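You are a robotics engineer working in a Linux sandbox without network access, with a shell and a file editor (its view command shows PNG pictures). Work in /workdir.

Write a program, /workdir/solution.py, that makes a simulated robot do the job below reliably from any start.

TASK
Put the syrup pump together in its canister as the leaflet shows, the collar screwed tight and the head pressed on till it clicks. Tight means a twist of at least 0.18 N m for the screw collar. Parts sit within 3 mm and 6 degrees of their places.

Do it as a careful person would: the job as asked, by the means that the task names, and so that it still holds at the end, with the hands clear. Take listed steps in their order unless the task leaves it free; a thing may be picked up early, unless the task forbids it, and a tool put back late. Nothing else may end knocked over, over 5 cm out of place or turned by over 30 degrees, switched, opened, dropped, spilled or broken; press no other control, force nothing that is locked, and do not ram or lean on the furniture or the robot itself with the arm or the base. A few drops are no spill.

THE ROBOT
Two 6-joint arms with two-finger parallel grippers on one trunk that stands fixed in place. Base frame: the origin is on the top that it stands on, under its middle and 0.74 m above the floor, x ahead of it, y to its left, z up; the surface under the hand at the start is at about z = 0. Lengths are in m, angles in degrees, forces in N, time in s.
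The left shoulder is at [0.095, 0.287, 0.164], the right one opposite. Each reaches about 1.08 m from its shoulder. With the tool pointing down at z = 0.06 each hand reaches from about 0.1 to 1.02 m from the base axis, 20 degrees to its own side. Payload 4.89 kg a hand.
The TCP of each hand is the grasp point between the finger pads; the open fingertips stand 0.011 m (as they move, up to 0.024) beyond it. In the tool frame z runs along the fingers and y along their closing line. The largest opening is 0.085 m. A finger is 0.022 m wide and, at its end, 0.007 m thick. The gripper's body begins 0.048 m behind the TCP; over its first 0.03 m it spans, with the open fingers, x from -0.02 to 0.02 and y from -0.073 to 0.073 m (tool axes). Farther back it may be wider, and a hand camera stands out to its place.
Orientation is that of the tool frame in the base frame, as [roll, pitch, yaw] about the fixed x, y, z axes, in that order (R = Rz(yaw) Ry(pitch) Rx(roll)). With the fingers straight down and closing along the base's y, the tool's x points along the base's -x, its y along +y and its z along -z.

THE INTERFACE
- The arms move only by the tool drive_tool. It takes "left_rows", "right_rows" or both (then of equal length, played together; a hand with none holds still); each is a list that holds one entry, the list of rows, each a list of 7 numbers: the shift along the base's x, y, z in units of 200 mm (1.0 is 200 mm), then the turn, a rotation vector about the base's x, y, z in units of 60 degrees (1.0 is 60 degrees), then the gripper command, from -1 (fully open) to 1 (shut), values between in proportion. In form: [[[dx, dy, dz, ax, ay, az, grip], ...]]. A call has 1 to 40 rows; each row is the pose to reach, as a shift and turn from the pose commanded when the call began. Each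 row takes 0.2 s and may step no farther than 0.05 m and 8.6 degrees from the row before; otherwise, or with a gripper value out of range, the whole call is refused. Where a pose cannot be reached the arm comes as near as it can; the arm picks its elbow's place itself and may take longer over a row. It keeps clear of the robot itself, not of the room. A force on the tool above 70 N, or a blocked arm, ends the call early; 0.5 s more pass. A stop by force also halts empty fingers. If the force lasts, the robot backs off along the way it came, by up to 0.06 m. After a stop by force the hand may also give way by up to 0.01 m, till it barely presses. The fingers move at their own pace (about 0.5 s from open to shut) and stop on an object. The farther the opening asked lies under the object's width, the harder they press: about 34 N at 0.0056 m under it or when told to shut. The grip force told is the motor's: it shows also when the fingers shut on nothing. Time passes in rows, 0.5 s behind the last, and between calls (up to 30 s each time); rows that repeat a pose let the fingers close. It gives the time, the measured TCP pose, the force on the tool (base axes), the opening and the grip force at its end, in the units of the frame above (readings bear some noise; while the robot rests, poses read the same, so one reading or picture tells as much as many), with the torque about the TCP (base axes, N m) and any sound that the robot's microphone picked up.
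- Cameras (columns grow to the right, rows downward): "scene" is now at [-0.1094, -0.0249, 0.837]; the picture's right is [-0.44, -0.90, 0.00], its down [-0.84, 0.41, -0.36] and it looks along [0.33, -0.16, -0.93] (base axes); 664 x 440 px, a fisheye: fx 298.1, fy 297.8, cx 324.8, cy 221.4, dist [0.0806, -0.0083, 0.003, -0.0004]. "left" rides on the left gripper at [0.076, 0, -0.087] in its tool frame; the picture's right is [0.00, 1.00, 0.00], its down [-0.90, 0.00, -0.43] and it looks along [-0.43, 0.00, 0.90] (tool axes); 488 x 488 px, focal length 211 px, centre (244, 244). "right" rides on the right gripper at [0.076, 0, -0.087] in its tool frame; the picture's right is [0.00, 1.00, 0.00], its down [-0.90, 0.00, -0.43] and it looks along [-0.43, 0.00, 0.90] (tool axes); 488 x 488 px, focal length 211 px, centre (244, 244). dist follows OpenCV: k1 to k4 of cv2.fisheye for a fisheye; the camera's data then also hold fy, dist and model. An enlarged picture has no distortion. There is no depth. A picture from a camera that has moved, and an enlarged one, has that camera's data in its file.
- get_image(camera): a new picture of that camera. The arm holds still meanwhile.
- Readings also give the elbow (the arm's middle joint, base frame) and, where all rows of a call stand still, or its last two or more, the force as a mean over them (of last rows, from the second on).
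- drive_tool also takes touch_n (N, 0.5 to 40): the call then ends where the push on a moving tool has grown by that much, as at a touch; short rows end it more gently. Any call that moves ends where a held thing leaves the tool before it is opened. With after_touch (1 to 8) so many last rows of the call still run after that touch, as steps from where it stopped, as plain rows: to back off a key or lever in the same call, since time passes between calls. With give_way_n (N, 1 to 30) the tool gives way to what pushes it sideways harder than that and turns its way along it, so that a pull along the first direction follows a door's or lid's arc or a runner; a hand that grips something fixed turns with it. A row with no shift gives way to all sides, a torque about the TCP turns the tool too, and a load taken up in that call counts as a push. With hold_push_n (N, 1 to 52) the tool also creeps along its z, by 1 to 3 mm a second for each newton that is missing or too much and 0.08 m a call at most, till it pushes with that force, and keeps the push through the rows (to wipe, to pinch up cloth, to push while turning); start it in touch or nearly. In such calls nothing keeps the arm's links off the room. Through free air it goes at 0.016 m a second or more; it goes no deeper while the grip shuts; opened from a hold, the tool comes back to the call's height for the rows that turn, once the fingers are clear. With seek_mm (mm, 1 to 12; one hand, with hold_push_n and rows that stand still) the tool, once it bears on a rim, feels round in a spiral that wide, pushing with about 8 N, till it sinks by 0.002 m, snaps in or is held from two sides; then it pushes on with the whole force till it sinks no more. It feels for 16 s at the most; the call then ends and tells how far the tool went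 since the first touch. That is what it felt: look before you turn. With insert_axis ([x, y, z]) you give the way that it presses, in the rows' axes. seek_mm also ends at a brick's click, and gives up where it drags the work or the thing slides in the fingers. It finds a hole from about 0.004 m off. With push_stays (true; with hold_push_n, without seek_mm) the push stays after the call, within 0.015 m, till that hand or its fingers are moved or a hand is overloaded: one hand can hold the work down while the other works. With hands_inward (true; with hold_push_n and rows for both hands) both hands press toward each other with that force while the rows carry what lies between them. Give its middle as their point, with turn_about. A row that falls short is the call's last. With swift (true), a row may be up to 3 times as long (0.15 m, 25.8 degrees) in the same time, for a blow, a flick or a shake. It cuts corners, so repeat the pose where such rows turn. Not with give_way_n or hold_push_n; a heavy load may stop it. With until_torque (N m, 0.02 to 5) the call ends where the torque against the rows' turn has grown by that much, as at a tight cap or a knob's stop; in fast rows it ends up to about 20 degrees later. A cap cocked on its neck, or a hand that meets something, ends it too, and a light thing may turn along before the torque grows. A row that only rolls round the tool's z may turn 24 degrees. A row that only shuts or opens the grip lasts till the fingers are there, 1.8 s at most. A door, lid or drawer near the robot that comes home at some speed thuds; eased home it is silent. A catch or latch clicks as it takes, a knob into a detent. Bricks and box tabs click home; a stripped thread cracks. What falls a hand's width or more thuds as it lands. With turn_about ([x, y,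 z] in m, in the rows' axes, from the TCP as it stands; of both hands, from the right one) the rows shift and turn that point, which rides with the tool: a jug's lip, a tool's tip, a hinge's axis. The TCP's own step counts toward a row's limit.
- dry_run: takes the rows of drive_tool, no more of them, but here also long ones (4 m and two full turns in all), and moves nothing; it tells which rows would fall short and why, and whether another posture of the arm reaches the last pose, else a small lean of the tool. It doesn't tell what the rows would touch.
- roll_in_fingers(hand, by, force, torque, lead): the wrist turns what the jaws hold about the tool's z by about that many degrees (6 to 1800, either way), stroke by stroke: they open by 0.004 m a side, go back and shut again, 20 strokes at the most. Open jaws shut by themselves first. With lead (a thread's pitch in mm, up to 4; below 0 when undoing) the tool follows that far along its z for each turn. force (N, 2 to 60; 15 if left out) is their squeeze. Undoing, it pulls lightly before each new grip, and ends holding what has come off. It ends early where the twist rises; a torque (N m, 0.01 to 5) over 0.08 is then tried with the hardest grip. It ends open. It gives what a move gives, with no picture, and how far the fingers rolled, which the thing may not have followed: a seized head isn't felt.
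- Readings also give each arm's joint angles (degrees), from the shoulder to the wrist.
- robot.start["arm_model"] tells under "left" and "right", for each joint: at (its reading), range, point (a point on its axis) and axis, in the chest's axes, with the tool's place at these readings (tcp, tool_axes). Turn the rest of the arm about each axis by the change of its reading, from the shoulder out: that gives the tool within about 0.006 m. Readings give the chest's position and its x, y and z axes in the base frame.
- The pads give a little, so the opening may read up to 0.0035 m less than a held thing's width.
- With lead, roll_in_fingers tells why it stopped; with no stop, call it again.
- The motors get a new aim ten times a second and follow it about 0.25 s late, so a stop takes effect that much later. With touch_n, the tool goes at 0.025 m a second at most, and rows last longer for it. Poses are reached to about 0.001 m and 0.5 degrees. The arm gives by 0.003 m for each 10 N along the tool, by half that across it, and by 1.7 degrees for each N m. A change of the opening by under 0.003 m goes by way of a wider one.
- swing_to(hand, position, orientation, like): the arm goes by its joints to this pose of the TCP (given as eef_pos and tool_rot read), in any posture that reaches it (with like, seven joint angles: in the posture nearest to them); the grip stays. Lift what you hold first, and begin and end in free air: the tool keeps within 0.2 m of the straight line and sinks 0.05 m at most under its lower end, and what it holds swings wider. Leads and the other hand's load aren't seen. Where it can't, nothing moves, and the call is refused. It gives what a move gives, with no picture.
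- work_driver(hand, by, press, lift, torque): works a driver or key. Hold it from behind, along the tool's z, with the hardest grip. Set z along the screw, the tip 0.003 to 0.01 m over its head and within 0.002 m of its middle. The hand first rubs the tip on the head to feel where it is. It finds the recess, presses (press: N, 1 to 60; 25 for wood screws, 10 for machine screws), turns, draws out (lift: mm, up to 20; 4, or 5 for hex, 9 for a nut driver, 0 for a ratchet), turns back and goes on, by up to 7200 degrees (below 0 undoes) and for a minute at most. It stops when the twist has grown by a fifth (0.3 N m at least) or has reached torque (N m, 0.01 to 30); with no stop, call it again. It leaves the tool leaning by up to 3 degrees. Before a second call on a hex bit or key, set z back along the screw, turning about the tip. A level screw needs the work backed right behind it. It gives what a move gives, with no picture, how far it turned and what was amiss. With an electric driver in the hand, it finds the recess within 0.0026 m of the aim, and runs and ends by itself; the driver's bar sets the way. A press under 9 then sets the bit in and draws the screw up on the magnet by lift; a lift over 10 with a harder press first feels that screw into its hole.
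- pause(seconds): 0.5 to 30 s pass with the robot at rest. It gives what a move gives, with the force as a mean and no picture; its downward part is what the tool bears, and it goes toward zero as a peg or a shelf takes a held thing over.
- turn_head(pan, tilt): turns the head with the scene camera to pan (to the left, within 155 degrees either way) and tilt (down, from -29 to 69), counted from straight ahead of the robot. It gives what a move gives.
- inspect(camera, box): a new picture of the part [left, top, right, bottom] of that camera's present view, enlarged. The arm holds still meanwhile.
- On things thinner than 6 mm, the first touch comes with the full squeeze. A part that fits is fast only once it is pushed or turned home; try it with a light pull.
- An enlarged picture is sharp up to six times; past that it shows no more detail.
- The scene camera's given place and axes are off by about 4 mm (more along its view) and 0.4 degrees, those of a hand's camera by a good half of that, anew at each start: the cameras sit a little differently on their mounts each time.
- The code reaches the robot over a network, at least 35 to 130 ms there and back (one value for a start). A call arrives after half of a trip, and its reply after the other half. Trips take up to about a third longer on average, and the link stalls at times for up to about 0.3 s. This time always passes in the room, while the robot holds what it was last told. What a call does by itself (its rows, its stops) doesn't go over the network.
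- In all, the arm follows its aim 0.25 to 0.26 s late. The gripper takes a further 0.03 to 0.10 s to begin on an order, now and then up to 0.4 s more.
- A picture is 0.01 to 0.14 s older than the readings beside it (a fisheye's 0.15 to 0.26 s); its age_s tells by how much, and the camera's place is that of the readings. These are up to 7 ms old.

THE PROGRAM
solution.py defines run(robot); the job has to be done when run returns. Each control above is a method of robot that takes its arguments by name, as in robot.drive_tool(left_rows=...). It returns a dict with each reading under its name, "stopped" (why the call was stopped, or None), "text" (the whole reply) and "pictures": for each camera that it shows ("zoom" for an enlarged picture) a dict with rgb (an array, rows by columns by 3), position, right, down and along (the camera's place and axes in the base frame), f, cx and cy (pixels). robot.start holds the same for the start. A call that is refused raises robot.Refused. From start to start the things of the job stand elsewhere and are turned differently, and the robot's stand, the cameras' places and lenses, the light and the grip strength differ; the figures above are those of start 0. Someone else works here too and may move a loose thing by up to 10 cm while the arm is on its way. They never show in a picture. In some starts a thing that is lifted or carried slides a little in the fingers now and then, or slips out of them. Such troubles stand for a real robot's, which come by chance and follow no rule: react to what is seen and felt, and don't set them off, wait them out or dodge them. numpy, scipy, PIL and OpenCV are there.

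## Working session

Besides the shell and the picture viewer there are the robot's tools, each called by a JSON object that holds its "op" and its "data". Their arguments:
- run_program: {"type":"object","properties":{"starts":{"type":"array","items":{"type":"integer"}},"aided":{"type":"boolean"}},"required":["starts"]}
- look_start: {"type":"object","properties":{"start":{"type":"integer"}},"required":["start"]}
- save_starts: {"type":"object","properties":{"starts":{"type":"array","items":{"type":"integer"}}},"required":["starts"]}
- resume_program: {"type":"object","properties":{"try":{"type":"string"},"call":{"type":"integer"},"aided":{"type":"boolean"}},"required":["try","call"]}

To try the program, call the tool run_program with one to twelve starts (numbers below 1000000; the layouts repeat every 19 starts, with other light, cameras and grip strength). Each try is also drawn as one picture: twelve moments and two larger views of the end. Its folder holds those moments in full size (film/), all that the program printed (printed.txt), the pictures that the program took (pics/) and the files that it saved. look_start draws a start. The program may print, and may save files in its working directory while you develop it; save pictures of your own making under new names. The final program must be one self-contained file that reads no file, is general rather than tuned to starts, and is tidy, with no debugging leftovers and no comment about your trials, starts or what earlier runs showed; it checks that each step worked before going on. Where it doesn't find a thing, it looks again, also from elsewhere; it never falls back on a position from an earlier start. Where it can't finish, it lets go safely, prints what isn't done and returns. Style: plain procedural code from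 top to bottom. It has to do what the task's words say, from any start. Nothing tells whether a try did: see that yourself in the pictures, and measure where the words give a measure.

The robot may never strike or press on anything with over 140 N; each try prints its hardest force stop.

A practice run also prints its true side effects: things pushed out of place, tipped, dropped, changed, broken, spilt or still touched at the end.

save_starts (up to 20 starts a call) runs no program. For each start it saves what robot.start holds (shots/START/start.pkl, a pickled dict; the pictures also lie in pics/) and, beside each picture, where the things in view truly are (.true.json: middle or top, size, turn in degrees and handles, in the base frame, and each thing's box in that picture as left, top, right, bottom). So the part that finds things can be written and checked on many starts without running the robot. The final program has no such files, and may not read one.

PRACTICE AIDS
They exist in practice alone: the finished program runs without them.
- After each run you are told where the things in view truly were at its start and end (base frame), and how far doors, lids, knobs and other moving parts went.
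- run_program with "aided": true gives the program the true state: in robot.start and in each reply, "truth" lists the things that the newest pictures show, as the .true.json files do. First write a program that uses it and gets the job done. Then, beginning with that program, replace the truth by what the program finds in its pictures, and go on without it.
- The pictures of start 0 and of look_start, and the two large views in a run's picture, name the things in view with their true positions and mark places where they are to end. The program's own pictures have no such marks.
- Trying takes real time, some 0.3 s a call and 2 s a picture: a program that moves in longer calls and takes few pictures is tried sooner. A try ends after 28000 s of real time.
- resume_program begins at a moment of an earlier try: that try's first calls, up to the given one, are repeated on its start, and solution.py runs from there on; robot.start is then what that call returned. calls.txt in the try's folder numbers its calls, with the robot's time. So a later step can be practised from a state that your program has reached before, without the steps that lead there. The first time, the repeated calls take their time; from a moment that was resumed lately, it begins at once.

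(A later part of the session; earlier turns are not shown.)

```bash
cd /workdir; cat src/a_base.py src/b_solid.py src/c_shapes.py
```

```text
"""Puts the syrup pump together in its canister: barrel, ball, spring, plunger, collar, ring, head."""

from functools import lru_cache
from types import SimpleNamespace

import cv2
import numpy as np
from scipy.sparse.csgraph import dijkstra
from scipy.spatial.distance import cdist
from scipy.spatial.transform import Rotation

UP = np.array([0.0, 0.0, 1.0])
SIDE = {"left": 1.0, "right": -1.0}
OTHER = {"left": "right", "right": "left"}
POINT_DOWN = np.diag([-1.0, 1.0, -1.0])


# ---------------------------------------------------------------- poses (4 x 4 matrices)

def unit(v):
    v = np.asarray(v, float)
    return v / np.maximum(np.linalg.norm(v, axis=-1, keepdims=True), 1e-12)


def turn(axis, degrees):
    return Rotation.from_rotvec(unit(axis) * np.radians(degrees)[..., None]).as_matrix()


def turn_onto(a, b):
    return Rotation.align_vectors([unit(b)], [unit(a)])[0].as_matrix()


def pose(rotation=np.eye(3), position=(0, 0, 0)):
    out = np.zeros(np.broadcast_shapes(np.shape(rotation)[:-2], np.shape(position)[:-1]) + (4, 4))
    out[..., :3, :3], out[..., :3, 3], out[..., 3, 3] = rotation, position, 1
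    return out


def shifted(place, shift):
    return pose(position=shift) @ place


def backed(tool, distance):
    """A tool pose drawn back along its fingers."""
    return tool @ pose(position=-np.multiply.outer(distance, UP))


def apply(place, points):
    shift = place[:3, 3] if place.ndim == 2 else place[:, None, :3, 3]
    return np.asarray(points) @ np.swapaxes(place[..., :3, :3], -1, -2) + shift


def rotation_between(a, b):
    """The rotation vector, in degrees about the base axes, that turns pose a into pose b."""
    return Rotation.from_matrix(b[..., :3, :3] @ np.swapaxes(a[..., :3, :3], -1, -2)).as_rotvec(degrees=True)


def angle_between(a, b):
    return np.degrees(np.arccos(np.clip((unit(a) * unit(b)).sum(-1), -1, 1)))


def across(axis):
    """Two unit vectors square to the axis and to each other."""
    first = unit(np.cross(axis, UP if abs(axis[2]) < 0.9 else [1.0, 0, 0]))
    return first, np.cross(axis, first)


# ---------------------------------------------------------------- solids
# A rod is a row (end, end, radius, radius, bore); a box is the rows (middle, three axes, half sizes).

def lathe(*rows):
    """Rods along z from rows of (from, to, first radius, last radius, bore radius) in mm."""
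    return np.array([[0, 0, a, 0, 0, b, r0, r1, bore] for a, b, r0, r1, bore in rows]) / 1000


def placed_rods(place, rods):
    return np.hstack([apply(place, rods[:, :3]), apply(place, rods[:, 3:6]), rods[:, 6:]])


def box(middle, half, rotation=np.eye(3)):
    return np.vstack([middle, rotation.T, half])[None]


def placed_boxes(place, boxes):
    return np.concatenate([apply(place, boxes[:, :1]), boxes[:, 1:4] @ place[:3, :3].T, boxes[:, 4:]], axis=1)


def rod_distance(points, rods):
    span = rods[:, 3:6] - rods[:, :3]
    length, axis = np.linalg.norm(span, axis=1), unit(span)
    height = points @ axis.T - (rods[:, :3] * axis).sum(1)
    off = np.sqrt(np.maximum(cdist(points, rods[:, :3], "sqeuclidean") - height ** 2, 0))
    widening = rods[:, 7] - rods[:, 6]
    share = np.clip((height * length + (off - rods[:, 6]) * widening) / (length ** 2 + widening ** 2), 0, 1)
    to_wall = np.hypot(height - share * length, off - rods[:, 6] - share * widening)
    to_end = np.maximum(-height, height - length)
    within = off < rods[:, 6] + np.clip(height / length, 0, 1) * widening
    return np.where(within, np.maximum(to_end, -to_wall), to_wall).min(1, initial=1.0)


def box_distance(points, boxes):
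    out = np.ones(len(points))
    for one in boxes:
        over = np.abs((points - one[0]) @ one[1:4].T) - one[4]
        out = np.minimum(out, np.linalg.norm(np.maximum(over, 0), axis=1) + np.minimum(over.max(1), 0))
    return out


def boxes_hide(points, eye, boxes, grow=0.0):
    """Which points have a box between them and the eye."""
    hidden = np.zeros(len(points), bool)
    for one in boxes:
        start, way = (points - one[0]) @ one[1:4].T, (eye - points) @ one[1:4].T + 1e-12
        ends = np.stack([(-one[4] - grow - start) / way, (one[4] + grow - start) / way])
        hidden |= np.maximum(ends.min(0).max(1), 0) < np.minimum(ends.max(0).min(1), 1)
    return hidden


def rods_hide(points, eye, rods, grow=0.0):
    """Which points have a rod between them and the eye."""
    span = rods[:, 3:6] - rods[:, :3]
    length, axis = np.linalg.norm(span, axis=1), unit(span)
    start, way = points[:, None] - rods[:, :3], (eye - points)[:, None]
    h0, dh = (start * axis).sum(-1), (way * axis).sum(-1) + 1e-12
    ends = np.stack([(-grow - h0) / dh, (length + grow - h0) / dh])
    near, far = np.maximum(ends.min(0), 0), np.minimum(ends.max(0), 1)
    p, dp = start - h0[..., None] * axis, way - dh[..., None] * axis
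    slope = (rods[:, 7] - rods[:, 6]) / length
    r, dr = rods[:, 6] + grow + slope * h0, slope * dh
    closest = -((p * dp).sum(-1) - r * dr) / ((dp * dp).sum(-1) - dr * dr + 1e-15)
    s = np.stack([near, far, np.clip(closest, near, far)])
    off = np.linalg.norm(p + s[..., None] * dp, axis=-1)
    return ((near < far) & (off < r + s * dr).any(0) & (off > rods[:, 8] - grow).any(0)).any(1)


def rod_outline(rods, eye, spacing):
    """Points and tangents of the rims and side lines of rods that show from the eye."""
    points, tangents = [], []
    for rod in rods:
        a, b, (r0, r1, bore) = rod[:3], rod[3:6], rod[6:]
        length, axis = np.linalg.norm(b - a), unit(b - a)
        u, v = across(axis)
        for centre, radius in ((a, r0), (b, r1), (a, bore), (b, bore)):
            angles = np.linspace(0, 2 * np.pi, int(2 * np.pi * radius / spacing), endpoint=False)[:, None]
            points.append(centre + radius * (np.cos(angles) * u + np.sin(angles) * v))
            tangents.append(np.cos(angles) * v - np.sin(angles) * u)
        height = (eye - a) @ axis
        aside = eye - a - height * axis
        cosine = (r0 + (r1 - r0) * height / length) / (np.linalg.norm(aside) + 1e-9)
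        for sign in (-1, 1) if abs(cosine) < 1 else ():
            out = cosine * unit(aside) + sign * np.sqrt(1 - cosine ** 2) * np.cross(axis, unit(aside))
            line = b + r1 * out - a - r0 * out
            count = int(np.linalg.norm(np.cross(line, unit(eye - a))) / spacing + 0.5)
            points.append(a + r0 * out + (np.arange(count)[:, None] + 0.5) / max(count, 1) * line)
            tangents.append(np.tile(unit(line), (count, 1)))
    points, tangents = np.vstack(points), np.vstack(tangents)
    _, first = np.unique(np.round(points, 6), axis=0, return_index=True)
    shown = first[~rods_hide(points[first], eye, rods, -5e-5)]
    return points[shown], tangents[shown]


# ---------------------------------------------------------------- the things of the job
# Each stands on its own origin with z up. The canister's label and the head's spout face along x.

NO_RODS, NO_BOXES = np.zeros((0, 9)), np.zeros((0, 5, 3))
TABLE, BALL_RADIUS, BOARD_TOP = -0.001, 0.007, 0.008
TEE = np.array([-0.04, -0.06, 0.02])


def post(x, y, top, radius, bore=0):
    return np.array([[x, y, 1000 * BOARD_TOP, x, y, top, radius, radius, bore]]) / 1000


def pipe(radius, *points):
    return np.array([[*a, *b, radius, radius, 0] for a, b in zip(points, points[1:])]) / 1000


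RODS = {
    "canister": lathe((0, 12, 69.5, 69.5, 0), (12, 112, 55, 55, 0), (112, 126.6, 55, 21.3, 0), (126.6, 143, 21.3, 21.3, 16.65)),
    "barrel": lathe((0, 2, 3.3, 5, 0), (2, 38, 5, 5, 0), (38, 50, 5, 14.5, 0), (50, 115, 14.5, 14.5, 0),
                    (115, 118, 20.5, 20.5, 0), (118, 130, 14.5, 14.5, 12.4)),
    "ball": lathe((0, 4, 3, 7, 0), (4, 10, 7, 7, 0), (10, 14, 7, 3, 0)),
    "spring": lathe((0, 42, 10, 10, 8)),
    "plunger": lathe((0, 2, 9.4, 11, 0), (2, 14, 11, 11, 0), (14, 74.7, 6, 6, 0), (74.7, 76, 6, 4.6, 0)),
    "collar": lathe((0, 19, 26.7, 26.7, 23.1), (19, 33, 26.7, 19, 6.7)),
    "ring": lathe((0, 14, 13, 13, 7.5)),
    "head": np.vstack([lathe((0, 12.3, 10.9, 10.9, 7.1), (12.3, 25.3, 16, 17.8, 0), (25.3, 29, 17.8, 14.4, 0)),
                       pipe(4.3, (15, 0, 20.3), (64, 0, 18), (69, 0, 12.2), (71.5, 0, 6))]),
    "tube board": np.vstack([post(60, -50, 83, 19, 15), post(60, 40, 20, 15, 11.6), post(-40, 30, 22, 5.5),
                             post(-40, -60, 22, 9)]),
    "pin board": np.vstack([post(30, -40, 20, 10), post(30, -40, 34, 5)]),
    "leaflet": NO_RODS,
}
PLATE = box([0, 0, BOARD_TOP / 2], [0.12, 0.11, BOARD_TOP / 2])
BOXES = {
    "tube board": PLATE,
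    "pin board": np.vstack([PLATE, box([-0.021, -0.04, 0.019], [0.003, 0.01, 0.011])]),
    "leaflet": np.vstack([box([-0.024, 0, 0.133], [0.153, 0.21, 0.002], turn([0, 1, 0], -60)),
                          box([0.074, 0, 0.133], [0.135, 0.21, 0.002], turn([0, 1, 0], 80)),
                          box([0.02, 0, 0.06], [0.05, 0.21, 0.06])]),
}
# The leaflet's order, with the height of each part's foot in the finished pump.
SEAT = {"canister": 0.0, "barrel": 0.028, "ball": 0.078, "spring": 0.092, "plunger": 0.134, "collar": 0.1295,
        "ring": 0.162, "head": 0.198}


def height_of(name):
    return RODS[name][:, [2, 5]].max(initial=0)


def middle_of(name, place):
    return apply(place, [0, 0, height_of(name) / 2])


def pump_top(cell):
    """The part that stands highest in the pump so far, and the middle of its top."""
    name = max(cell.built, key=lambda part: SEAT[part] + height_of(part))
    return name, apply(cell.places[name], height_of(name) * UP)


def seat_of(cell, name):
    return shifted(cell.places["canister"], SEAT[name] * UP)


def solids(places, but=()):
    """The rods and boxes of the things at these places."""
    names = [name for name in places if name not in but]
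    return (np.vstack([MAST] + [placed_rods(places[name], RODS[name]) for name in names]),
            np.vstack([NO_BOXES] + [placed_boxes(places[name], BOXES[name]) for name in names if name in BOXES]))


def load_spheres(name, place):
    spheres = []
    for rod in placed_rods(place, RODS[name]):
        count = int(np.linalg.norm(rod[3:6] - rod[:3]) / 0.012) + 1
        spheres += [[*(rod[:3] + (rod[3:6] - rod[:3]) * (k + 0.5) / count), max(rod[6:8])] for k in range(count)]
    return np.array(spheres)


def load_rims(name):
    """Points round the rims of a thing."""
    angles = np.radians(np.arange(0, 360, 15))[:, None]
    rims = []
    for rod in RODS[name]:
        u, v = across(unit(rod[3:6] - rod[:3]))
        rims += [centre + radius * (np.cos(angles) * u + np.sin(angles) * v) for centre, radius in ((rod[:3], rod[6]), (rod[3:6], rod[7]))]
    return np.vstack(rims)
```

```bash
cd /workdir; cat src/d_arm.py src/e_move.py src/f_see.py src/g_fit.py
```

```text
# ---------------------------------------------------------------- the robot's body

SHOULDER = np.array([0.06, 0.42, 0.164])
UPPER_ARM, FOREARM, WRIST_ASIDE, WRIST_AHEAD, TOOL_LENGTH = 0.425, 0.392, 0.134, 0.1, 0.2421
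JOINT_LOW = np.array([-100, -80, 10, -60, 16, -171])
JOINT_HIGH = np.array([100, 100, 161, 265, 164, 171])
MAST = np.array([[-0.02, 0, 0, -0.14, 0, 0.95, 0.06, 0.09, 0], [0, 0, 0, 0, 0, 0.12, 0.058, 0.058, 0],
                 [0.06, 0.42, 0, 0.06, 0.42, 0.05, 0.078, 0.064, 0], [0.06, -0.42, 0, 0.06, -0.42, 0.05, 0.078, 0.064, 0]])


def mirrored(hand, poses):
    """The right arm is the left one's mirror image."""
    flip = np.diag([1, SIDE[hand], 1, 1])
    return flip @ poses @ flip


def arm_chain(hand, joints):
    """Tool poses, and the links as rows of spheres (x, y, z, radius), for rows of six joint angles."""
    joints = np.atleast_2d(joints)
    swing = turn(UP, -joints[:, 0])
    inward = -swing[:, :, 1]
    shoulder = np.tile(SHOULDER, (len(joints), 1))
    elbow = shoulder + UPPER_ARM * (swing @ turn([0, 1, 0], joints[:, 1]))[:, :, 2]
    wrist = elbow + FOREARM * (swing @ turn([0, 1, 0], joints[:, 1] + joints[:, 2]))[:, :, 2]
    pitch = swing @ turn([0, 1, 0], joints[:, 1] + joints[:, 2] - joints[:, 3])
    corner = wrist + WRIST_ASIDE * inward
    centre = corner + WRIST_AHEAD * pitch[:, :, 0]
    rotation = pitch @ turn([1, 0, 0], joints[:, 4] - 90) @ turn(UP, joints[:, 5]) @ POINT_DOWN
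    links = [(shoulder - 0.11 * UP, shoulder + 0.02 * UP, 0.068, 4),
             (shoulder + 0.05 * inward, shoulder + 0.16 * inward, 0.066, 4),
             (shoulder + 0.138 * inward, elbow + 0.138 * inward, 0.054, 12),
             (elbow + 0.16 * inward, elbow, 0.064, 5),
             (elbow + 0.007 * inward, wrist + 0.007 * inward, 0.042, 12),
             (wrist - 0.015 * inward, corner, 0.044, 5),
             (corner - 0.015 * pitch[:, :, 0], centre + 0.01 * pitch[:, :, 0], 0.044, 5),
             (centre - 0.02 * rotation[:, :, 2], centre + 0.08 * rotation[:, :, 2], 0.044, 4)]
    spheres = [np.insert(np.linspace(a, b, count, axis=1) * [1, SIDE[hand], 1], 3, radius, axis=2)
               for a, b, radius, count in links]
    return mirrored(hand, pose(rotation, centre + TOOL_LENGTH * rotation[:, :, 2])), spheres


def joints_for(hand, poses):
    """Joint angles that reach tool poses with the elbow up; NaN where there are none."""
    poses = mirrored(hand, np.reshape(poses, (-1, 4, 4)))
    centre = poses[:, :3, 3] - TOOL_LENGTH * poses[:, :3, 2] - SHOULDER
    aside = WRIST_ASIDE / np.hypot(centre[:, 0], centre[:, 1])
    heading = np.degrees(np.arctan2(centre[:, 1], centre[:, 0]) + np.arcsin(np.minimum(aside, 1)))
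    back = turn(UP, -heading)
    centre, rotation = (back @ centre[..., None])[..., 0], back @ poses[:, :3, :3] @ POINT_DOWN
    pitch = np.arctan2(rotation[:, 0, 2], rotation[:, 2, 2])
    lean = -np.arcsin(np.clip(rotation[:, 1, 2], -1, 1))
    roll = np.arctan2(rotation[:, 1, 0], rotation[:, 1, 1])
    out, high = centre[:, 0] - WRIST_AHEAD * np.cos(pitch), centre[:, 2] + WRIST_AHEAD * np.sin(pitch)
    bend = np.arccos(np.clip((out ** 2 + high ** 2 - UPPER_ARM ** 2 - FOREARM ** 2) / (2 * UPPER_ARM * FOREARM), -1, 1))
    lift = np.arctan2(out, high) - np.arctan2(FOREARM * np.sin(bend), UPPER_ARM + FOREARM * np.cos(bend))
    joints = np.column_stack([-heading, np.degrees([lift, bend, lift + bend - pitch, lean + np.pi / 2, roll]).T])
    joints[(aside > 0.93) | (joints < JOINT_LOW).any(1) | (joints > JOINT_HIGH).any(1)] = np.nan
    return joints


def fingertip(opening):
    """How far the fingertips stand beyond the TCP; they swing forward as they shut."""
    return np.sqrt(0.0575 ** 2 - (opening / 2 - 0.0057) ** 2) - 0.033


def finger_links(opening):
    """Each link of the fingers as (end, end, half width, half thickness) in the tool frame."""
    y, z = opening / 2, fingertip(opening)
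    knuckle = (0.056 + 0.08 * opening, -0.063 - 0.28 * opening)
    links = [((y + 0.0037, z - 0.0037), (y + 0.0037, z - 0.036), 0.011, 0.0037),
             ((y + 0.0085, z - 0.0115), (y + 0.0085, z - 0.04), 0.009, 0.0052),
             ((y + 0.0075, z - 0.0445), (y + 0.0255, z - 0.051), 0.014, 0.0065),
             ((y + 0.0255, z - 0.051), knuckle, 0.014, 0.0065),
             (knuckle, (0.03, -0.0835), 0.014, 0.007),
             ((y + 0.0075, z - 0.0445), (0.0132, -0.0775), 0.0195, 0.0065)]
    return [(np.array([0, side * a[0], a[1]]), np.array([0, side * b[0], b[1]]), wide, thick)
            for side in (-1, 1) for a, b, wide, thick in links]


@lru_cache(maxsize=None)
def hand_spheres(opening):
    spheres = [[0, 0, -0.13, 0.042], [0.083, 0, -0.1, 0.026], [0.055, 0, -0.112, 0.018]]
    for side in (-1, 1):
        spheres += [[0, side * 0.008, -0.098, 0.04], [0, side * 0.012, -0.07, 0.022],
                    [-0.042, side * 0.015, -0.088, 0.02], [-0.042, side * 0.015, -0.108, 0.02]]
    for a, b, wide, thick in finger_links(opening):
        for x in np.linspace(0.7 * thick - wide, wide - 0.7 * thick, int(1.2 * wide / thick) + 1):
            spheres += [[x, *point[1:], thick] for point in np.linspace(a, b, int(np.linalg.norm(b - a) / 0.008) + 2)]
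    return np.array(spheres)


def hand_boxes(opening):
    boxes = [box([-0.01, 0, -0.115], [0.048, 0.04, 0.038]), box([0, 0, -0.07], [0.02, 0.035, 0.02]),
             box([0.085, 0, -0.107], [0.018, 0.018, 0.011], turn([0, 1, 0], -25))]
    for a, b, wide, thick in finger_links(opening):
        axes = np.column_stack([[1, 0, 0], np.cross(unit(b - a), [1, 0, 0]), unit(b - a)])
        boxes.append(box((a + b) / 2, [wide, thick, np.linalg.norm(b - a) / 2 + thick], axes))
    return np.vstack(boxes)


def carried_spheres(poses, spheres):
    centres = spheres[:, :3] @ np.swapaxes(poses[:, :3, :3], 1, 2) + poses[:, None, :3, 3]
    return np.concatenate([centres, np.broadcast_to(spheres[:, 3:], centres.shape[:2] + (1,))], axis=2)


def sphere_gap(a, b):
    return (cdist(a[:, :3], b[:, :3]) - a[:, 3:] - b[:, 3]).min()


# ---------------------------------------------------------------- moving

FULL_OPENING = 0.085
JOINT_WEIGHT = np.array([1.5, 1.5, 1.2, 0.8, 0.8, 0.5])
SELF_MARGIN = 0.01
PARKED = {hand: pose(POINT_DOWN, [0.42, 0.55 * side, 0.42]) for hand, side in SIDE.items()}


def call(cell, control, **arguments):
    """Use a control of the robot, keep its readings and notice a part that has left the fingers."""
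    try:
        reply = getattr(cell.robot, control)(**arguments)
    except cell.robot.Refused as refusal:
        raise RuntimeError(f"{control} was refused: {refusal}") from refusal
    cell.readings.update(reply)
    for hand in list(cell.held):
        told = f"({hand} hand): the held thing left" in (reply["stopped"] or "")
        if told or cell.readings[hand + "_width"] < cell.held_width[hand] - 0.005:
            raise RuntimeError(f"the {cell.held.pop(hand)[0]} slipped out of the fingers")
    return reply


def tool_pose(cell, hand):
    rotation = Rotation.from_euler("xyz", cell.readings[hand + "_tool_rot"], degrees=True).as_matrix()
    return pose(rotation, cell.readings[hand + "_eef_pos"])


def joints_now(cell, hand):
    return np.delete(cell.readings[hand + "_joint angles"], 2)


def opening_now(cell, hand):
    return round(cell.readings[hand + "_width"], 3)


def hand_and_load(cell, hand):
    spheres = hand_spheres(opening_now(cell, hand))
    return np.vstack([spheres, load_spheres(*cell.held[hand])]) if hand in cell.held else spheres


def body_spheres(hand, joints, at_hand):
    poses, links = arm_chain(hand, joints)
    return np.concatenate(links + [carried_spheres(poses, at_hand)], axis=1)[0]


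def room_gap(cell, spheres, but=()):
    """The least gap to the table, the things on it and whatever lies behind the leaflet, for each row of spheres."""
    rods, boxes = solids(cell.places, but)
    points = spheres[..., :3].reshape(-1, 3)
    gaps = np.min([rod_distance(points, rods), box_distance(points, boxes), points[:, 2], cell.far - points[:, 0]], axis=0)
    return (gaps.reshape(spheres.shape[:2]) - spheres[..., 3]).min(1)


def arm_gap(cell, hand, joints, at_hand, other=None):
    """The least gap of the arm's links to the room, and of the arm and its hand to the rest of the robot."""
    if np.isnan(joints).any():
        return -1.0
    poses, links = arm_chain(hand, joints)
    ends = carried_spheres(poses, at_hand)
    gap = room_gap(cell, np.concatenate(links[2:], axis=1)).min() + SELF_MARGIN
    for k, end in enumerate(ends):
        trunk, forearm = np.vstack([link[k] for link in links[:3]]), links[4][k]
        wrist = np.vstack([link[k] for link in links[5:]])
        gap = min(gap, sphere_gap(np.vstack([wrist, end]), trunk), sphere_gap(end, forearm))
        if other is not None:
            gap = min(gap, sphere_gap(np.vstack([trunk, links[3][k], forearm, wrist, end]), other))
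    return gap - SELF_MARGIN


def other_arm(cell, hand):
    return body_spheres(OTHER[hand], joints_now(cell, OTHER[hand]), hand_and_load(cell, OTHER[hand]))


def parked_arm(hand):
    return body_spheres(hand, joints_for(hand, PARKED[hand]), hand_spheres(FULL_OPENING))


def near_pump(cell, spheres):
    """Whether a sphere is where the pump might stand if someone has moved it."""
    if "canister" not in cell.places:
        return False
    away, radii = spheres[..., :3] - pump_top(cell)[1], spheres[..., 3]
    return ((np.linalg.norm(away[..., :2], axis=-1) - radii < 0.16) & (away[..., 2] - radii < 0.01)).any()


def free_gap(cell, hand, joints, at_hand, other):
    """The least gap of the arm and its hand to anything; near the pump it counts as narrow."""
    gap = arm_gap(cell, hand, joints, at_hand, other)
    if gap < 0:
        return gap
    spheres = carried_spheres(arm_chain(hand, joints)[0], at_hand)
    return min(gap, room_gap(cell, spheres).min(), 0.017 if near_pump(cell, spheres) else 1)


def find_route(cell, hand, goal):
    """Joint waypoints to the goal through free air: the shortest way in a small, lazily checked road map."""
    at_hand, other = hand_and_load(cell, hand), other_arm(cell, hand)
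    ends = np.clip([joints_now(cell, hand), goal], JOINT_LOW + 0.01, JOINT_HIGH - 0.01)
    random = np.random.default_rng(0)
    raised = [joints_for(hand, shifted(arm_chain(hand, ends)[0], lift * UP)) for lift in (0.05, 0.12, 0.22)]
    between = ends[0] + random.uniform(0, 1, (70, 1)) * (ends[1] - ends[0])
    between += random.normal([0, -10, -15, -25, 0, 0], [20, 15, 20, 25, 20, 30], between.shape)
    nodes = np.vstack([ends, *raised, np.clip(between, JOINT_LOW, JOINT_HIGH)])
    gaps = np.array([free_gap(cell, hand, node, at_hand, other) for node in nodes])
    keep = (gaps > 0.02) | (np.arange(len(nodes)) < 2)
    nodes, gaps = nodes[keep], gaps[keep]
    cost, checked = cdist(nodes * JOINT_WEIGHT, nodes * JOINT_WEIGHT) + 15, set()
    for _ in range(250):
        lengths, before = dijkstra(cost, indices=1, return_predecessors=True)
        if np.isinf(lengths[0]):
            break
        route = [0]
        while route[-1] != 1:
            route.append(before[route[-1]])
        for a, b in sorted(set(zip(route, route[1:])) - checked):
            steps = np.linspace(nodes[a], nodes[b], int(np.linalg.norm((nodes[b] - nodes[a]) * JOINT_WEIGHT) / 3) + 2)
            same_posture = np.abs(joints_for(hand, arm_chain(hand, steps)[0]) - steps)[1:].max() < 1
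            if not same_posture or free_gap(cell, hand, steps, at_hand, other) < min(0.022, gaps[a], gaps[b]) - 0.002:
                cost[a, b] = cost[b, a] = np.inf
                break
            checked.add((a, b))
        else:
            return nodes[route]
    raise RuntimeError(f"no free way for the {hand} arm")


def drive(cell, hand, poses, **options):
    """One call of drive_tool through these poses; the grip stays as last asked."""
    start, poses = tool_pose(cell, hand), np.reshape(poses, (-1, 4, 4))
    rows = np.column_stack([(poses[:, :3, 3] - start[:3, 3]) / 0.2, rotation_between(start, poses) / 60,
                            np.full(len(poses), 1 - 2 * cell.asked[hand] / FULL_OPENING)])
    reply = call(cell, "drive_tool", **{hand + "_rows": [rows.tolist()]}, **options)
    if "out of reach" in reply["text"]:
        raise RuntimeError(f"the {hand} arm fell short of a pose")
    return reply


def set_opening(cell, hand, opening):
    cell.asked[hand] = float(np.clip(opening, 0, FULL_OPENING))
    drive(cell, hand, tool_pose(cell, hand))
    return cell.readings[hand + "_width"]


def eased(count):
    """Shares of a way in about this many steps, with a gentle start and end."""
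    steps = np.concatenate([[0.3, 0.7], np.ones(max(int(np.ceil(count)) - 2, 0)), [0.7, 0.3]])
    return np.cumsum(steps) / steps.sum()


def straight_poses(start, goal, shares):
    turns = Rotation.from_rotvec(np.outer(shares, rotation_between(start, goal)), degrees=True).as_matrix()
    return pose(turns @ start[:3, :3], start[:3, 3] + np.outer(shares, goal[:3, 3] - start[:3, 3]))


def glide(cell, hand, goal, step=0.02, **options):
    start = tool_pose(cell, hand)
    count = max(np.linalg.norm(goal[:3, 3] - start[:3, 3]) / step, np.linalg.norm(rotation_between(start, goal)) / 5)
    return drive(cell, hand, straight_poses(start, goal, eased(min(count, 38))), **options)


def settle(cell, hand, goal, point=(0, 0, 0), within=0.0004):
    """Nudge the tool until this point of its frame is where the goal puts it."""
    for _ in range(6):
        now = tool_pose(cell, hand)
        error = apply(goal, point) - apply(now, point)
        if np.linalg.norm(error * [1, 1, 0.5]) < within:
            break
        drive(cell, hand, shifted(now, 0.8 * error))


def travel(cell, hand, goal):
    """Go to a tool pose by a planned way."""
    joints = joints_for(hand, goal)[0]
    if np.isnan(joints).any():
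        raise RuntimeError(f"a pose is out of the {hand} arm's reach")
    route = find_route(cell, hand, joints)
    fine = np.vstack([np.linspace(a, b, 60) for a, b in zip(route, route[1:])])
    poses = arm_chain(hand, fine)[0]
    rows = np.max([np.linalg.norm(np.diff(poses[:, :3, 3], axis=0), axis=1) / 0.035,
                   np.linalg.norm(rotation_between(poses[:-1], poses[1:]), axis=1) / 6,
                   np.abs(np.diff(fine, axis=0)).max(1) / 8], axis=0)
    rows = np.concatenate([[0], np.cumsum(rows)])
    at = eased(rows[-1]) * rows[-1]
    poses = arm_chain(hand, np.column_stack([np.interp(at, rows, column) for column in fine.T]))[0]
    for part in np.array_split(poses, -(-len(poses) // 24)):
        stopped = drive(cell, hand, part)["stopped"]
        if stopped:
            cell.bumps += 1
            raise RuntimeError(f"the {hand} arm was stopped on its way: {stopped}")


# ---------------------------------------------------------------- pictures

def camera_pose(picture):
    axes = Rotation.from_matrix(np.column_stack([picture["right"], picture["down"], picture["along"]]))
    return pose(axes.as_matrix(), picture["position"])


def robot_solids(cell, hands, camera):
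    """The rods and boxes of these arms that may stand before a camera."""
    rods, boxes = [], []
    for hand in hands:
        rods += [[*link[0, 0, :3], *link[0, -1], link[0, 0, 3], 0] for link in arm_chain(hand, joints_now(cell, hand))[1]]
        own = hand_boxes(opening_now(cell, hand))
        boxes.append(placed_boxes(tool_pose(cell, hand), np.delete(own, 2, axis=0) if hand == camera else own))
    rods = np.array(rods)
    caps = unit(rods[:, 3:6] - rods[:, :3]) * rods[:, 6:7] * 0.8
    rods[:, :6] += np.hstack([-caps, caps])
    return rods, np.vstack(boxes)


def all_but(cell, *names):
    """The solids of all other things, the held ones too."""
    carried = {name: tool_pose(cell, hand) @ in_hand for hand, (name, in_hand) in cell.held.items()}
    return solids({**cell.places, **carried}, names)


def make_view(cell, camera, picture, depth):
    """A picture with its corrected camera pose and what of the robot may stand in it."""
    given = camera_pose(picture)
    return {"camera": camera, "given": given, "eye": given @ cell.mount_error[camera], "f": picture["f"],
            "centre": np.array([picture["cx"], picture["cy"]]) - 0.5, "rgb": picture["rgb"],
            "robot": robot_solids(cell, SIDE, camera), "pixels per mm": picture["f"] / depth / 1000}


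def eye_pose(cell, hand, tool):
    return tool @ cell.mount[hand] @ cell.mount_error[hand]


def look(cell, hand, point, size):
    """An enlarged picture of that hand's camera, about this wide at the point."""
    lens = cell.robot.start["pictures"][hand]
    local = apply(np.linalg.inv(eye_pose(cell, hand, tool_pose(cell, hand))), point)
    depth, full = max(local[2], 0.02), min(lens["rgb"].shape[:2])
    side = int(np.clip(lens["f"] * size * np.linalg.norm(local) / depth ** 2, full / 6 + 1, full))
    corner = np.clip([lens["cx"], lens["cy"]] + lens["f"] * local[:2] / depth - side / 2, 0, full - side).astype(int)
    reply = call(cell, "inspect", camera=hand, box=[*corner.tolist(), *(corner + side).tolist()])
    return make_view(cell, hand, reply["pictures"]["zoom"], depth)


def joined(tiles, axis):
    """Tiles put side by side, their exposures matched at the seams."""
    gains = [1.0]
    for a, b in zip(tiles, tiles[1:]):
        gains.append(gains[-1] * np.median((a.take(-1, axis) + 1.0) / (b.take(0, axis) + 1.0)))
    return np.concatenate([cv2.convertScaleAbs(tile, alpha=gain / np.mean(gains)) for tile, gain in zip(tiles, gains)], axis)


def look_wide(cell, hand):
    """All that a hand's camera sees past its fingers, joined from six enlarged pictures."""
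    side = cell.robot.start["pictures"][hand]["rgb"].shape[1] // 3
    tiles = [[call(cell, "inspect", camera=hand, box=[x, y, x + side, y + side])["pictures"]["zoom"]
              for y in (0, side)] for x in (0, side, 2 * side)]
    rgb = joined([joined([tile["rgb"] for tile in column], 0) for column in tiles], 1)
    return make_view(cell, hand, {**tiles[0][0], "rgb": rgb}, tiles[0][0]["position"][2])


def project(view, points):
    local = (np.asarray(points) - view["eye"][:3, 3]) @ view["eye"][:3, :3]
    return view["centre"] + view["f"] * local[..., :2] / np.maximum(local[..., 2:], 1e-6)


def sample(image, pixels):
    flat = np.clip(pixels, -9999, 9999).reshape(len(pixels), -1, 2).astype(np.float32)
    out = cv2.remap(image, flat, None, cv2.INTER_LINEAR, borderMode=cv2.BORDER_REPLICATE)
    return out.reshape(pixels.shape[:-1] + image.shape[2:]).astype(np.float32)


def blurred(image, blur):
    return cv2.GaussianBlur(image.astype(np.float32), (0, 0), blur)


def shows(view, points, others, grow=0.001):
    """Which points lie in the picture with neither the robot nor the other solids before them."""
    pixels, eye = project(view, points), view["eye"][:3, 3]
    shown = ((pixels > 3) & (pixels < np.array(view["rgb"].shape[1::-1]) - 4)).all(-1)
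    for (rods, boxes), margin in ((view["robot"], grow), (others, -0.001)):
        shown[shown] = ~(rods_hide(points[shown], eye, rods, margin) | boxes_hide(points[shown], eye, boxes, margin))
    return shown


def pixel_size(view, point):
    return max((point - view["eye"][:3, 3]) @ view["eye"][:3, 2], 0.02) / view["f"]


def vantages(cell, hand, point, distances, leans):
    """Reachable tool poses whose camera looks at the point along the tool's z, nearest first, with their joints."""
    grid = np.meshgrid(distances, leans, np.arange(0, 360, 20), np.arange(0, 360, 30), indexing="ij")
    distance, lean, bearing, roll = [values.ravel() for values in grid]
    rotation = turn(UP, bearing) @ turn([0, 1, 0], lean) @ turn(UP, roll) @ POINT_DOWN
    poses = pose(rotation, point - distance[:, None] * rotation[:, :, 2] - rotation @ cell.mount[hand][:3, 3])
    joints = joints_for(hand, poses)
    cost = np.linalg.norm((joints - joints_now(cell, hand)) * JOINT_WEIGHT, axis=1)
    cost += 1500 * np.abs(distance - distances[0]) + 3 * np.abs(lean - leans[0])
    order = np.argsort(cost)[:np.isfinite(cost).sum()]
    return poses[order], joints[order]


def go_to_see(cell, hand, points, distances, leans, but=(), suits=None, other=None):
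    """Bring a hand's camera to where it has a free sight of the points; tells whether there is such a place."""
    points = np.atleast_2d(points)
    rods, boxes = map(np.vstack, zip(solids(cell.places, but), robot_solids(cell, [OTHER[hand]], hand)))
    at_hand = hand_and_load(cell, hand)
    other = other_arm(cell, hand) if other is None else np.vstack([other, other_arm(cell, hand)])
    choices = [one for one in zip(*vantages(cell, hand, points.mean(0), distances, leans)) if not suits or suits(one[0])]
    for most, least in ((2, 1), (1, 0.7), (0.7, 0.3)):
        for goal, joints in choices:
            eye = eye_pose(cell, hand, goal)[:3, 3]
            seen = 1 - np.mean(rods_hide(points, eye, rods) | boxes_hide(points, eye, boxes))
            if most > seen >= least and free_gap(cell, hand, joints, at_hand, other) > 0.025:
                travel(cell, hand, goal)
                return True
    return False


# ---------------------------------------------------------------- fitting a thing's outline to pictures

def outline(name, place, eye, spacing):
    """Points and tangents of the edges that a thing shows to the eye."""
    if name == "ball":
        middle = middle_of(name, place)
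        return rod_outline(np.array([[*middle, *(middle + 1e-5 * unit(eye - middle)), BALL_RADIUS, 0, 0]]), eye, spacing)
    if name not in BOXES:
        return rod_outline(placed_rods(place, RODS[name]), eye, spacing)
    middle, x, y, z, half = placed_boxes(place, BOXES[name])[0]
    corners = [middle + i * half[0] * x + j * half[1] * y + half[2] * z for i, j in ((1, 1), (-1, 1), (-1, -1), (1, -1))]
    sides = [np.linspace(a, b, int(np.linalg.norm(b - a) / spacing / 2)) for a, b in zip(corners, np.roll(corners, 1, 0))]
    edges = [(side, np.tile(unit(side[-1] - side[0]), (len(side), 1))) for side in sides]
    if len(RODS[name]):
        edges.append(rod_outline(placed_rods(place, RODS[name]), eye, spacing))
    return np.vstack([edge[0] for edge in edges]), np.vstack([edge[1] for edge in edges])


def edge_colours(rgb):
    """Brightness and hue, weighted so that a change of material counts for more than a shadow."""
    r, g, b = np.moveaxis(rgb, 2, 0)
    bright = (r + g + b) / 3
    return 13 * np.sqrt(bright + 10), 200 * (r - g) / (bright + 40), 200 * (g - b) / (bright + 40)


def find_edges(view, points, normals, reach):
    """How far along each normal the picture's edge lies, and how strong it is."""
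    offsets = np.linspace(-1.5 * reach, 1.5 * reach, 31)
    pixels = project(view, points[:, None] + offsets[:, None] * normals[:, None])
    left, top = np.maximum(pixels.min((0, 1)) - 8, 0).astype(int)
    right, bottom = np.minimum(pixels.max((0, 1)) + 8, 9999).astype(int)
    patch = blurred(view["rgb"][top:bottom, left:right], max(0.75, 0.08 * reach / pixel_size(view, points.mean(0))))
    colours = np.dstack(edge_colours(sample(patch, pixels - [left, top])))
    slope = np.linalg.norm(colours[:, 4:] - colours[:, :-4], axis=-1)
    offsets = offsets[2:-2]
    peaks = (slope[:, 1:-1] >= slope[:, :-2]) & (slope[:, 1:-1] > slope[:, 2:])
    worth = peaks * slope[:, 1:-1] ** 0.7 * np.exp(-0.5 * (offsets[1:-1] / reach) ** 2)
    rows, best = np.arange(len(points)), worth.argmax(1) + 1
    before, top, after = slope[rows, best - 1], slope[rows, best], slope[rows, best + 1]
    between = np.clip(0.5 * (before - after) / (before - 2 * top + after - 1e-9), -0.5, 0.5)
    return offsets[best] + between * (offsets[1] - offsets[0]), top * peaks.any(1)


def edge_matches(name, place, view, others, reach):
    """Rows of (point, normal, offset, trust, tolerance) for the thing's outline in one view."""
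    eye = view["eye"][:3, 3]
    pixel = pixel_size(view, place[:3, 3] if name in BOXES else middle_of(name, place))
    points, tangents = outline(name, place, eye, np.clip(5 * pixel, 0.0008, 0.003))
    shown = shows(view, points, others, 0.001 + 0.3 * reach)
    if shown.sum() < 5:
        return np.zeros((0, 9))
    points, reach = points[shown], max(reach, 4 * pixel)
    normals = unit(np.cross(tangents[shown], points - eye))
    offsets, strength = find_edges(view, points, normals, reach)
    return np.column_stack([points, normals, offsets, np.clip(strength / 12, 0, 1) ** 2, np.full(len(points), reach / 4)])


def solve_robustly(slopes, matches, stiffness, pull):
    """The step that best explains the edge offsets, wrong edges weighed down, held back by springs."""
    offsets, trust, tolerance = matches[:, 6:].T
    weights = trust / tolerance ** 2 / (1 + (offsets / tolerance / 3) ** 2)
    for _ in range(7):
        normal = slopes.T @ (slopes * weights[:, None]) / 10 + np.diag(stiffness)
        step = np.linalg.solve(normal, slopes.T @ (weights * offsets) / 10 + stiffness * pull)
        weights = trust / tolerance ** 2 / (1 + ((offsets - slopes @ step) / tolerance) ** 2) ** 2
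    return step


def moved(place, step, about):
    rotation = Rotation.from_rotvec(step[..., 3:]).as_matrix()
    return pose(rotation, about - rotation @ about + step[..., :3]) @ place


def agreement(matches):
    """The share of an outline that lies on edges of the pictures."""
    offsets, trust, tolerance = matches[:, 6:].T
    return (np.sqrt(trust) * np.exp(-0.5 * (offsets / tolerance) ** 2)).sum() / (len(matches) + 10)


def fit(name, guess, views, others, reaches, freedom, axes=np.eye(3)):
    """Move a thing from the guess until its outline meets the pictures' edges; gives its place and the agreement.

    freedom is how far it may well be off: m along the axes, then degrees about them."""
    place, stiffness = guess, 1 / np.concatenate([freedom[:3], np.radians(freedom[3:])]) ** 2
    pivot, axes = np.zeros(3) if name in BOXES else middle_of(name, np.eye(4)), np.kron(np.eye(2), axes)
    for reach in reaches:
        matches = np.vstack([edge_matches(name, place, view, others, reach) for view in views])
        about = apply(place, pivot)
        slopes = np.hstack([matches[:, 3:6], np.cross(matches[:, :3] - about, matches[:, 3:6])])
        pull = np.concatenate([apply(guess, pivot) - about, np.radians(rotation_between(place, guess))])
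        place = moved(place, axes @ solve_robustly(slopes @ axes, matches, stiffness, pull @ axes), about)
    return place, agreement(np.vstack([edge_matches(name, place, view, others, 0.0012) for view in views]))


def fit_mount(canister, views):
    """Fit how a camera sits on its mount together with the place of the canister that all the views show."""
    error, stiffness = np.zeros(6), 1 / np.array([0.004] * 3 + [0.006] * 3 + [0.02, 0.02, 0.002]) ** 2
    for reach in (0.012, 0.008, 0.005, 0.003, 0.002, 0.001, 0.001, 0.001):
        slopes, matches = [], []
        for view in views:
            eye = view["given"] @ moved(np.eye(4), error, np.zeros(3))
            found = edge_matches("canister", canister, {**view, "eye": eye}, solids({}), reach)
            normals, levers = found[:, 3:6], np.cross(found[:, :3] - eye[:3, 3], found[:, 3:6])
            slopes.append(np.hstack([-normals @ eye[:3, :3], -levers @ eye[:3, :3], normals]))
            matches.append(found)
        step = solve_robustly(np.vstack(slopes), np.vstack(matches), stiffness, -np.array([*error, 0, 0, canister[2, 3]]))
        error, canister = error + step[:6], shifted(canister, step[6:])
    return moved(np.eye(4), error, np.zeros(3)), canister, [agreement(found) for found in matches]
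```

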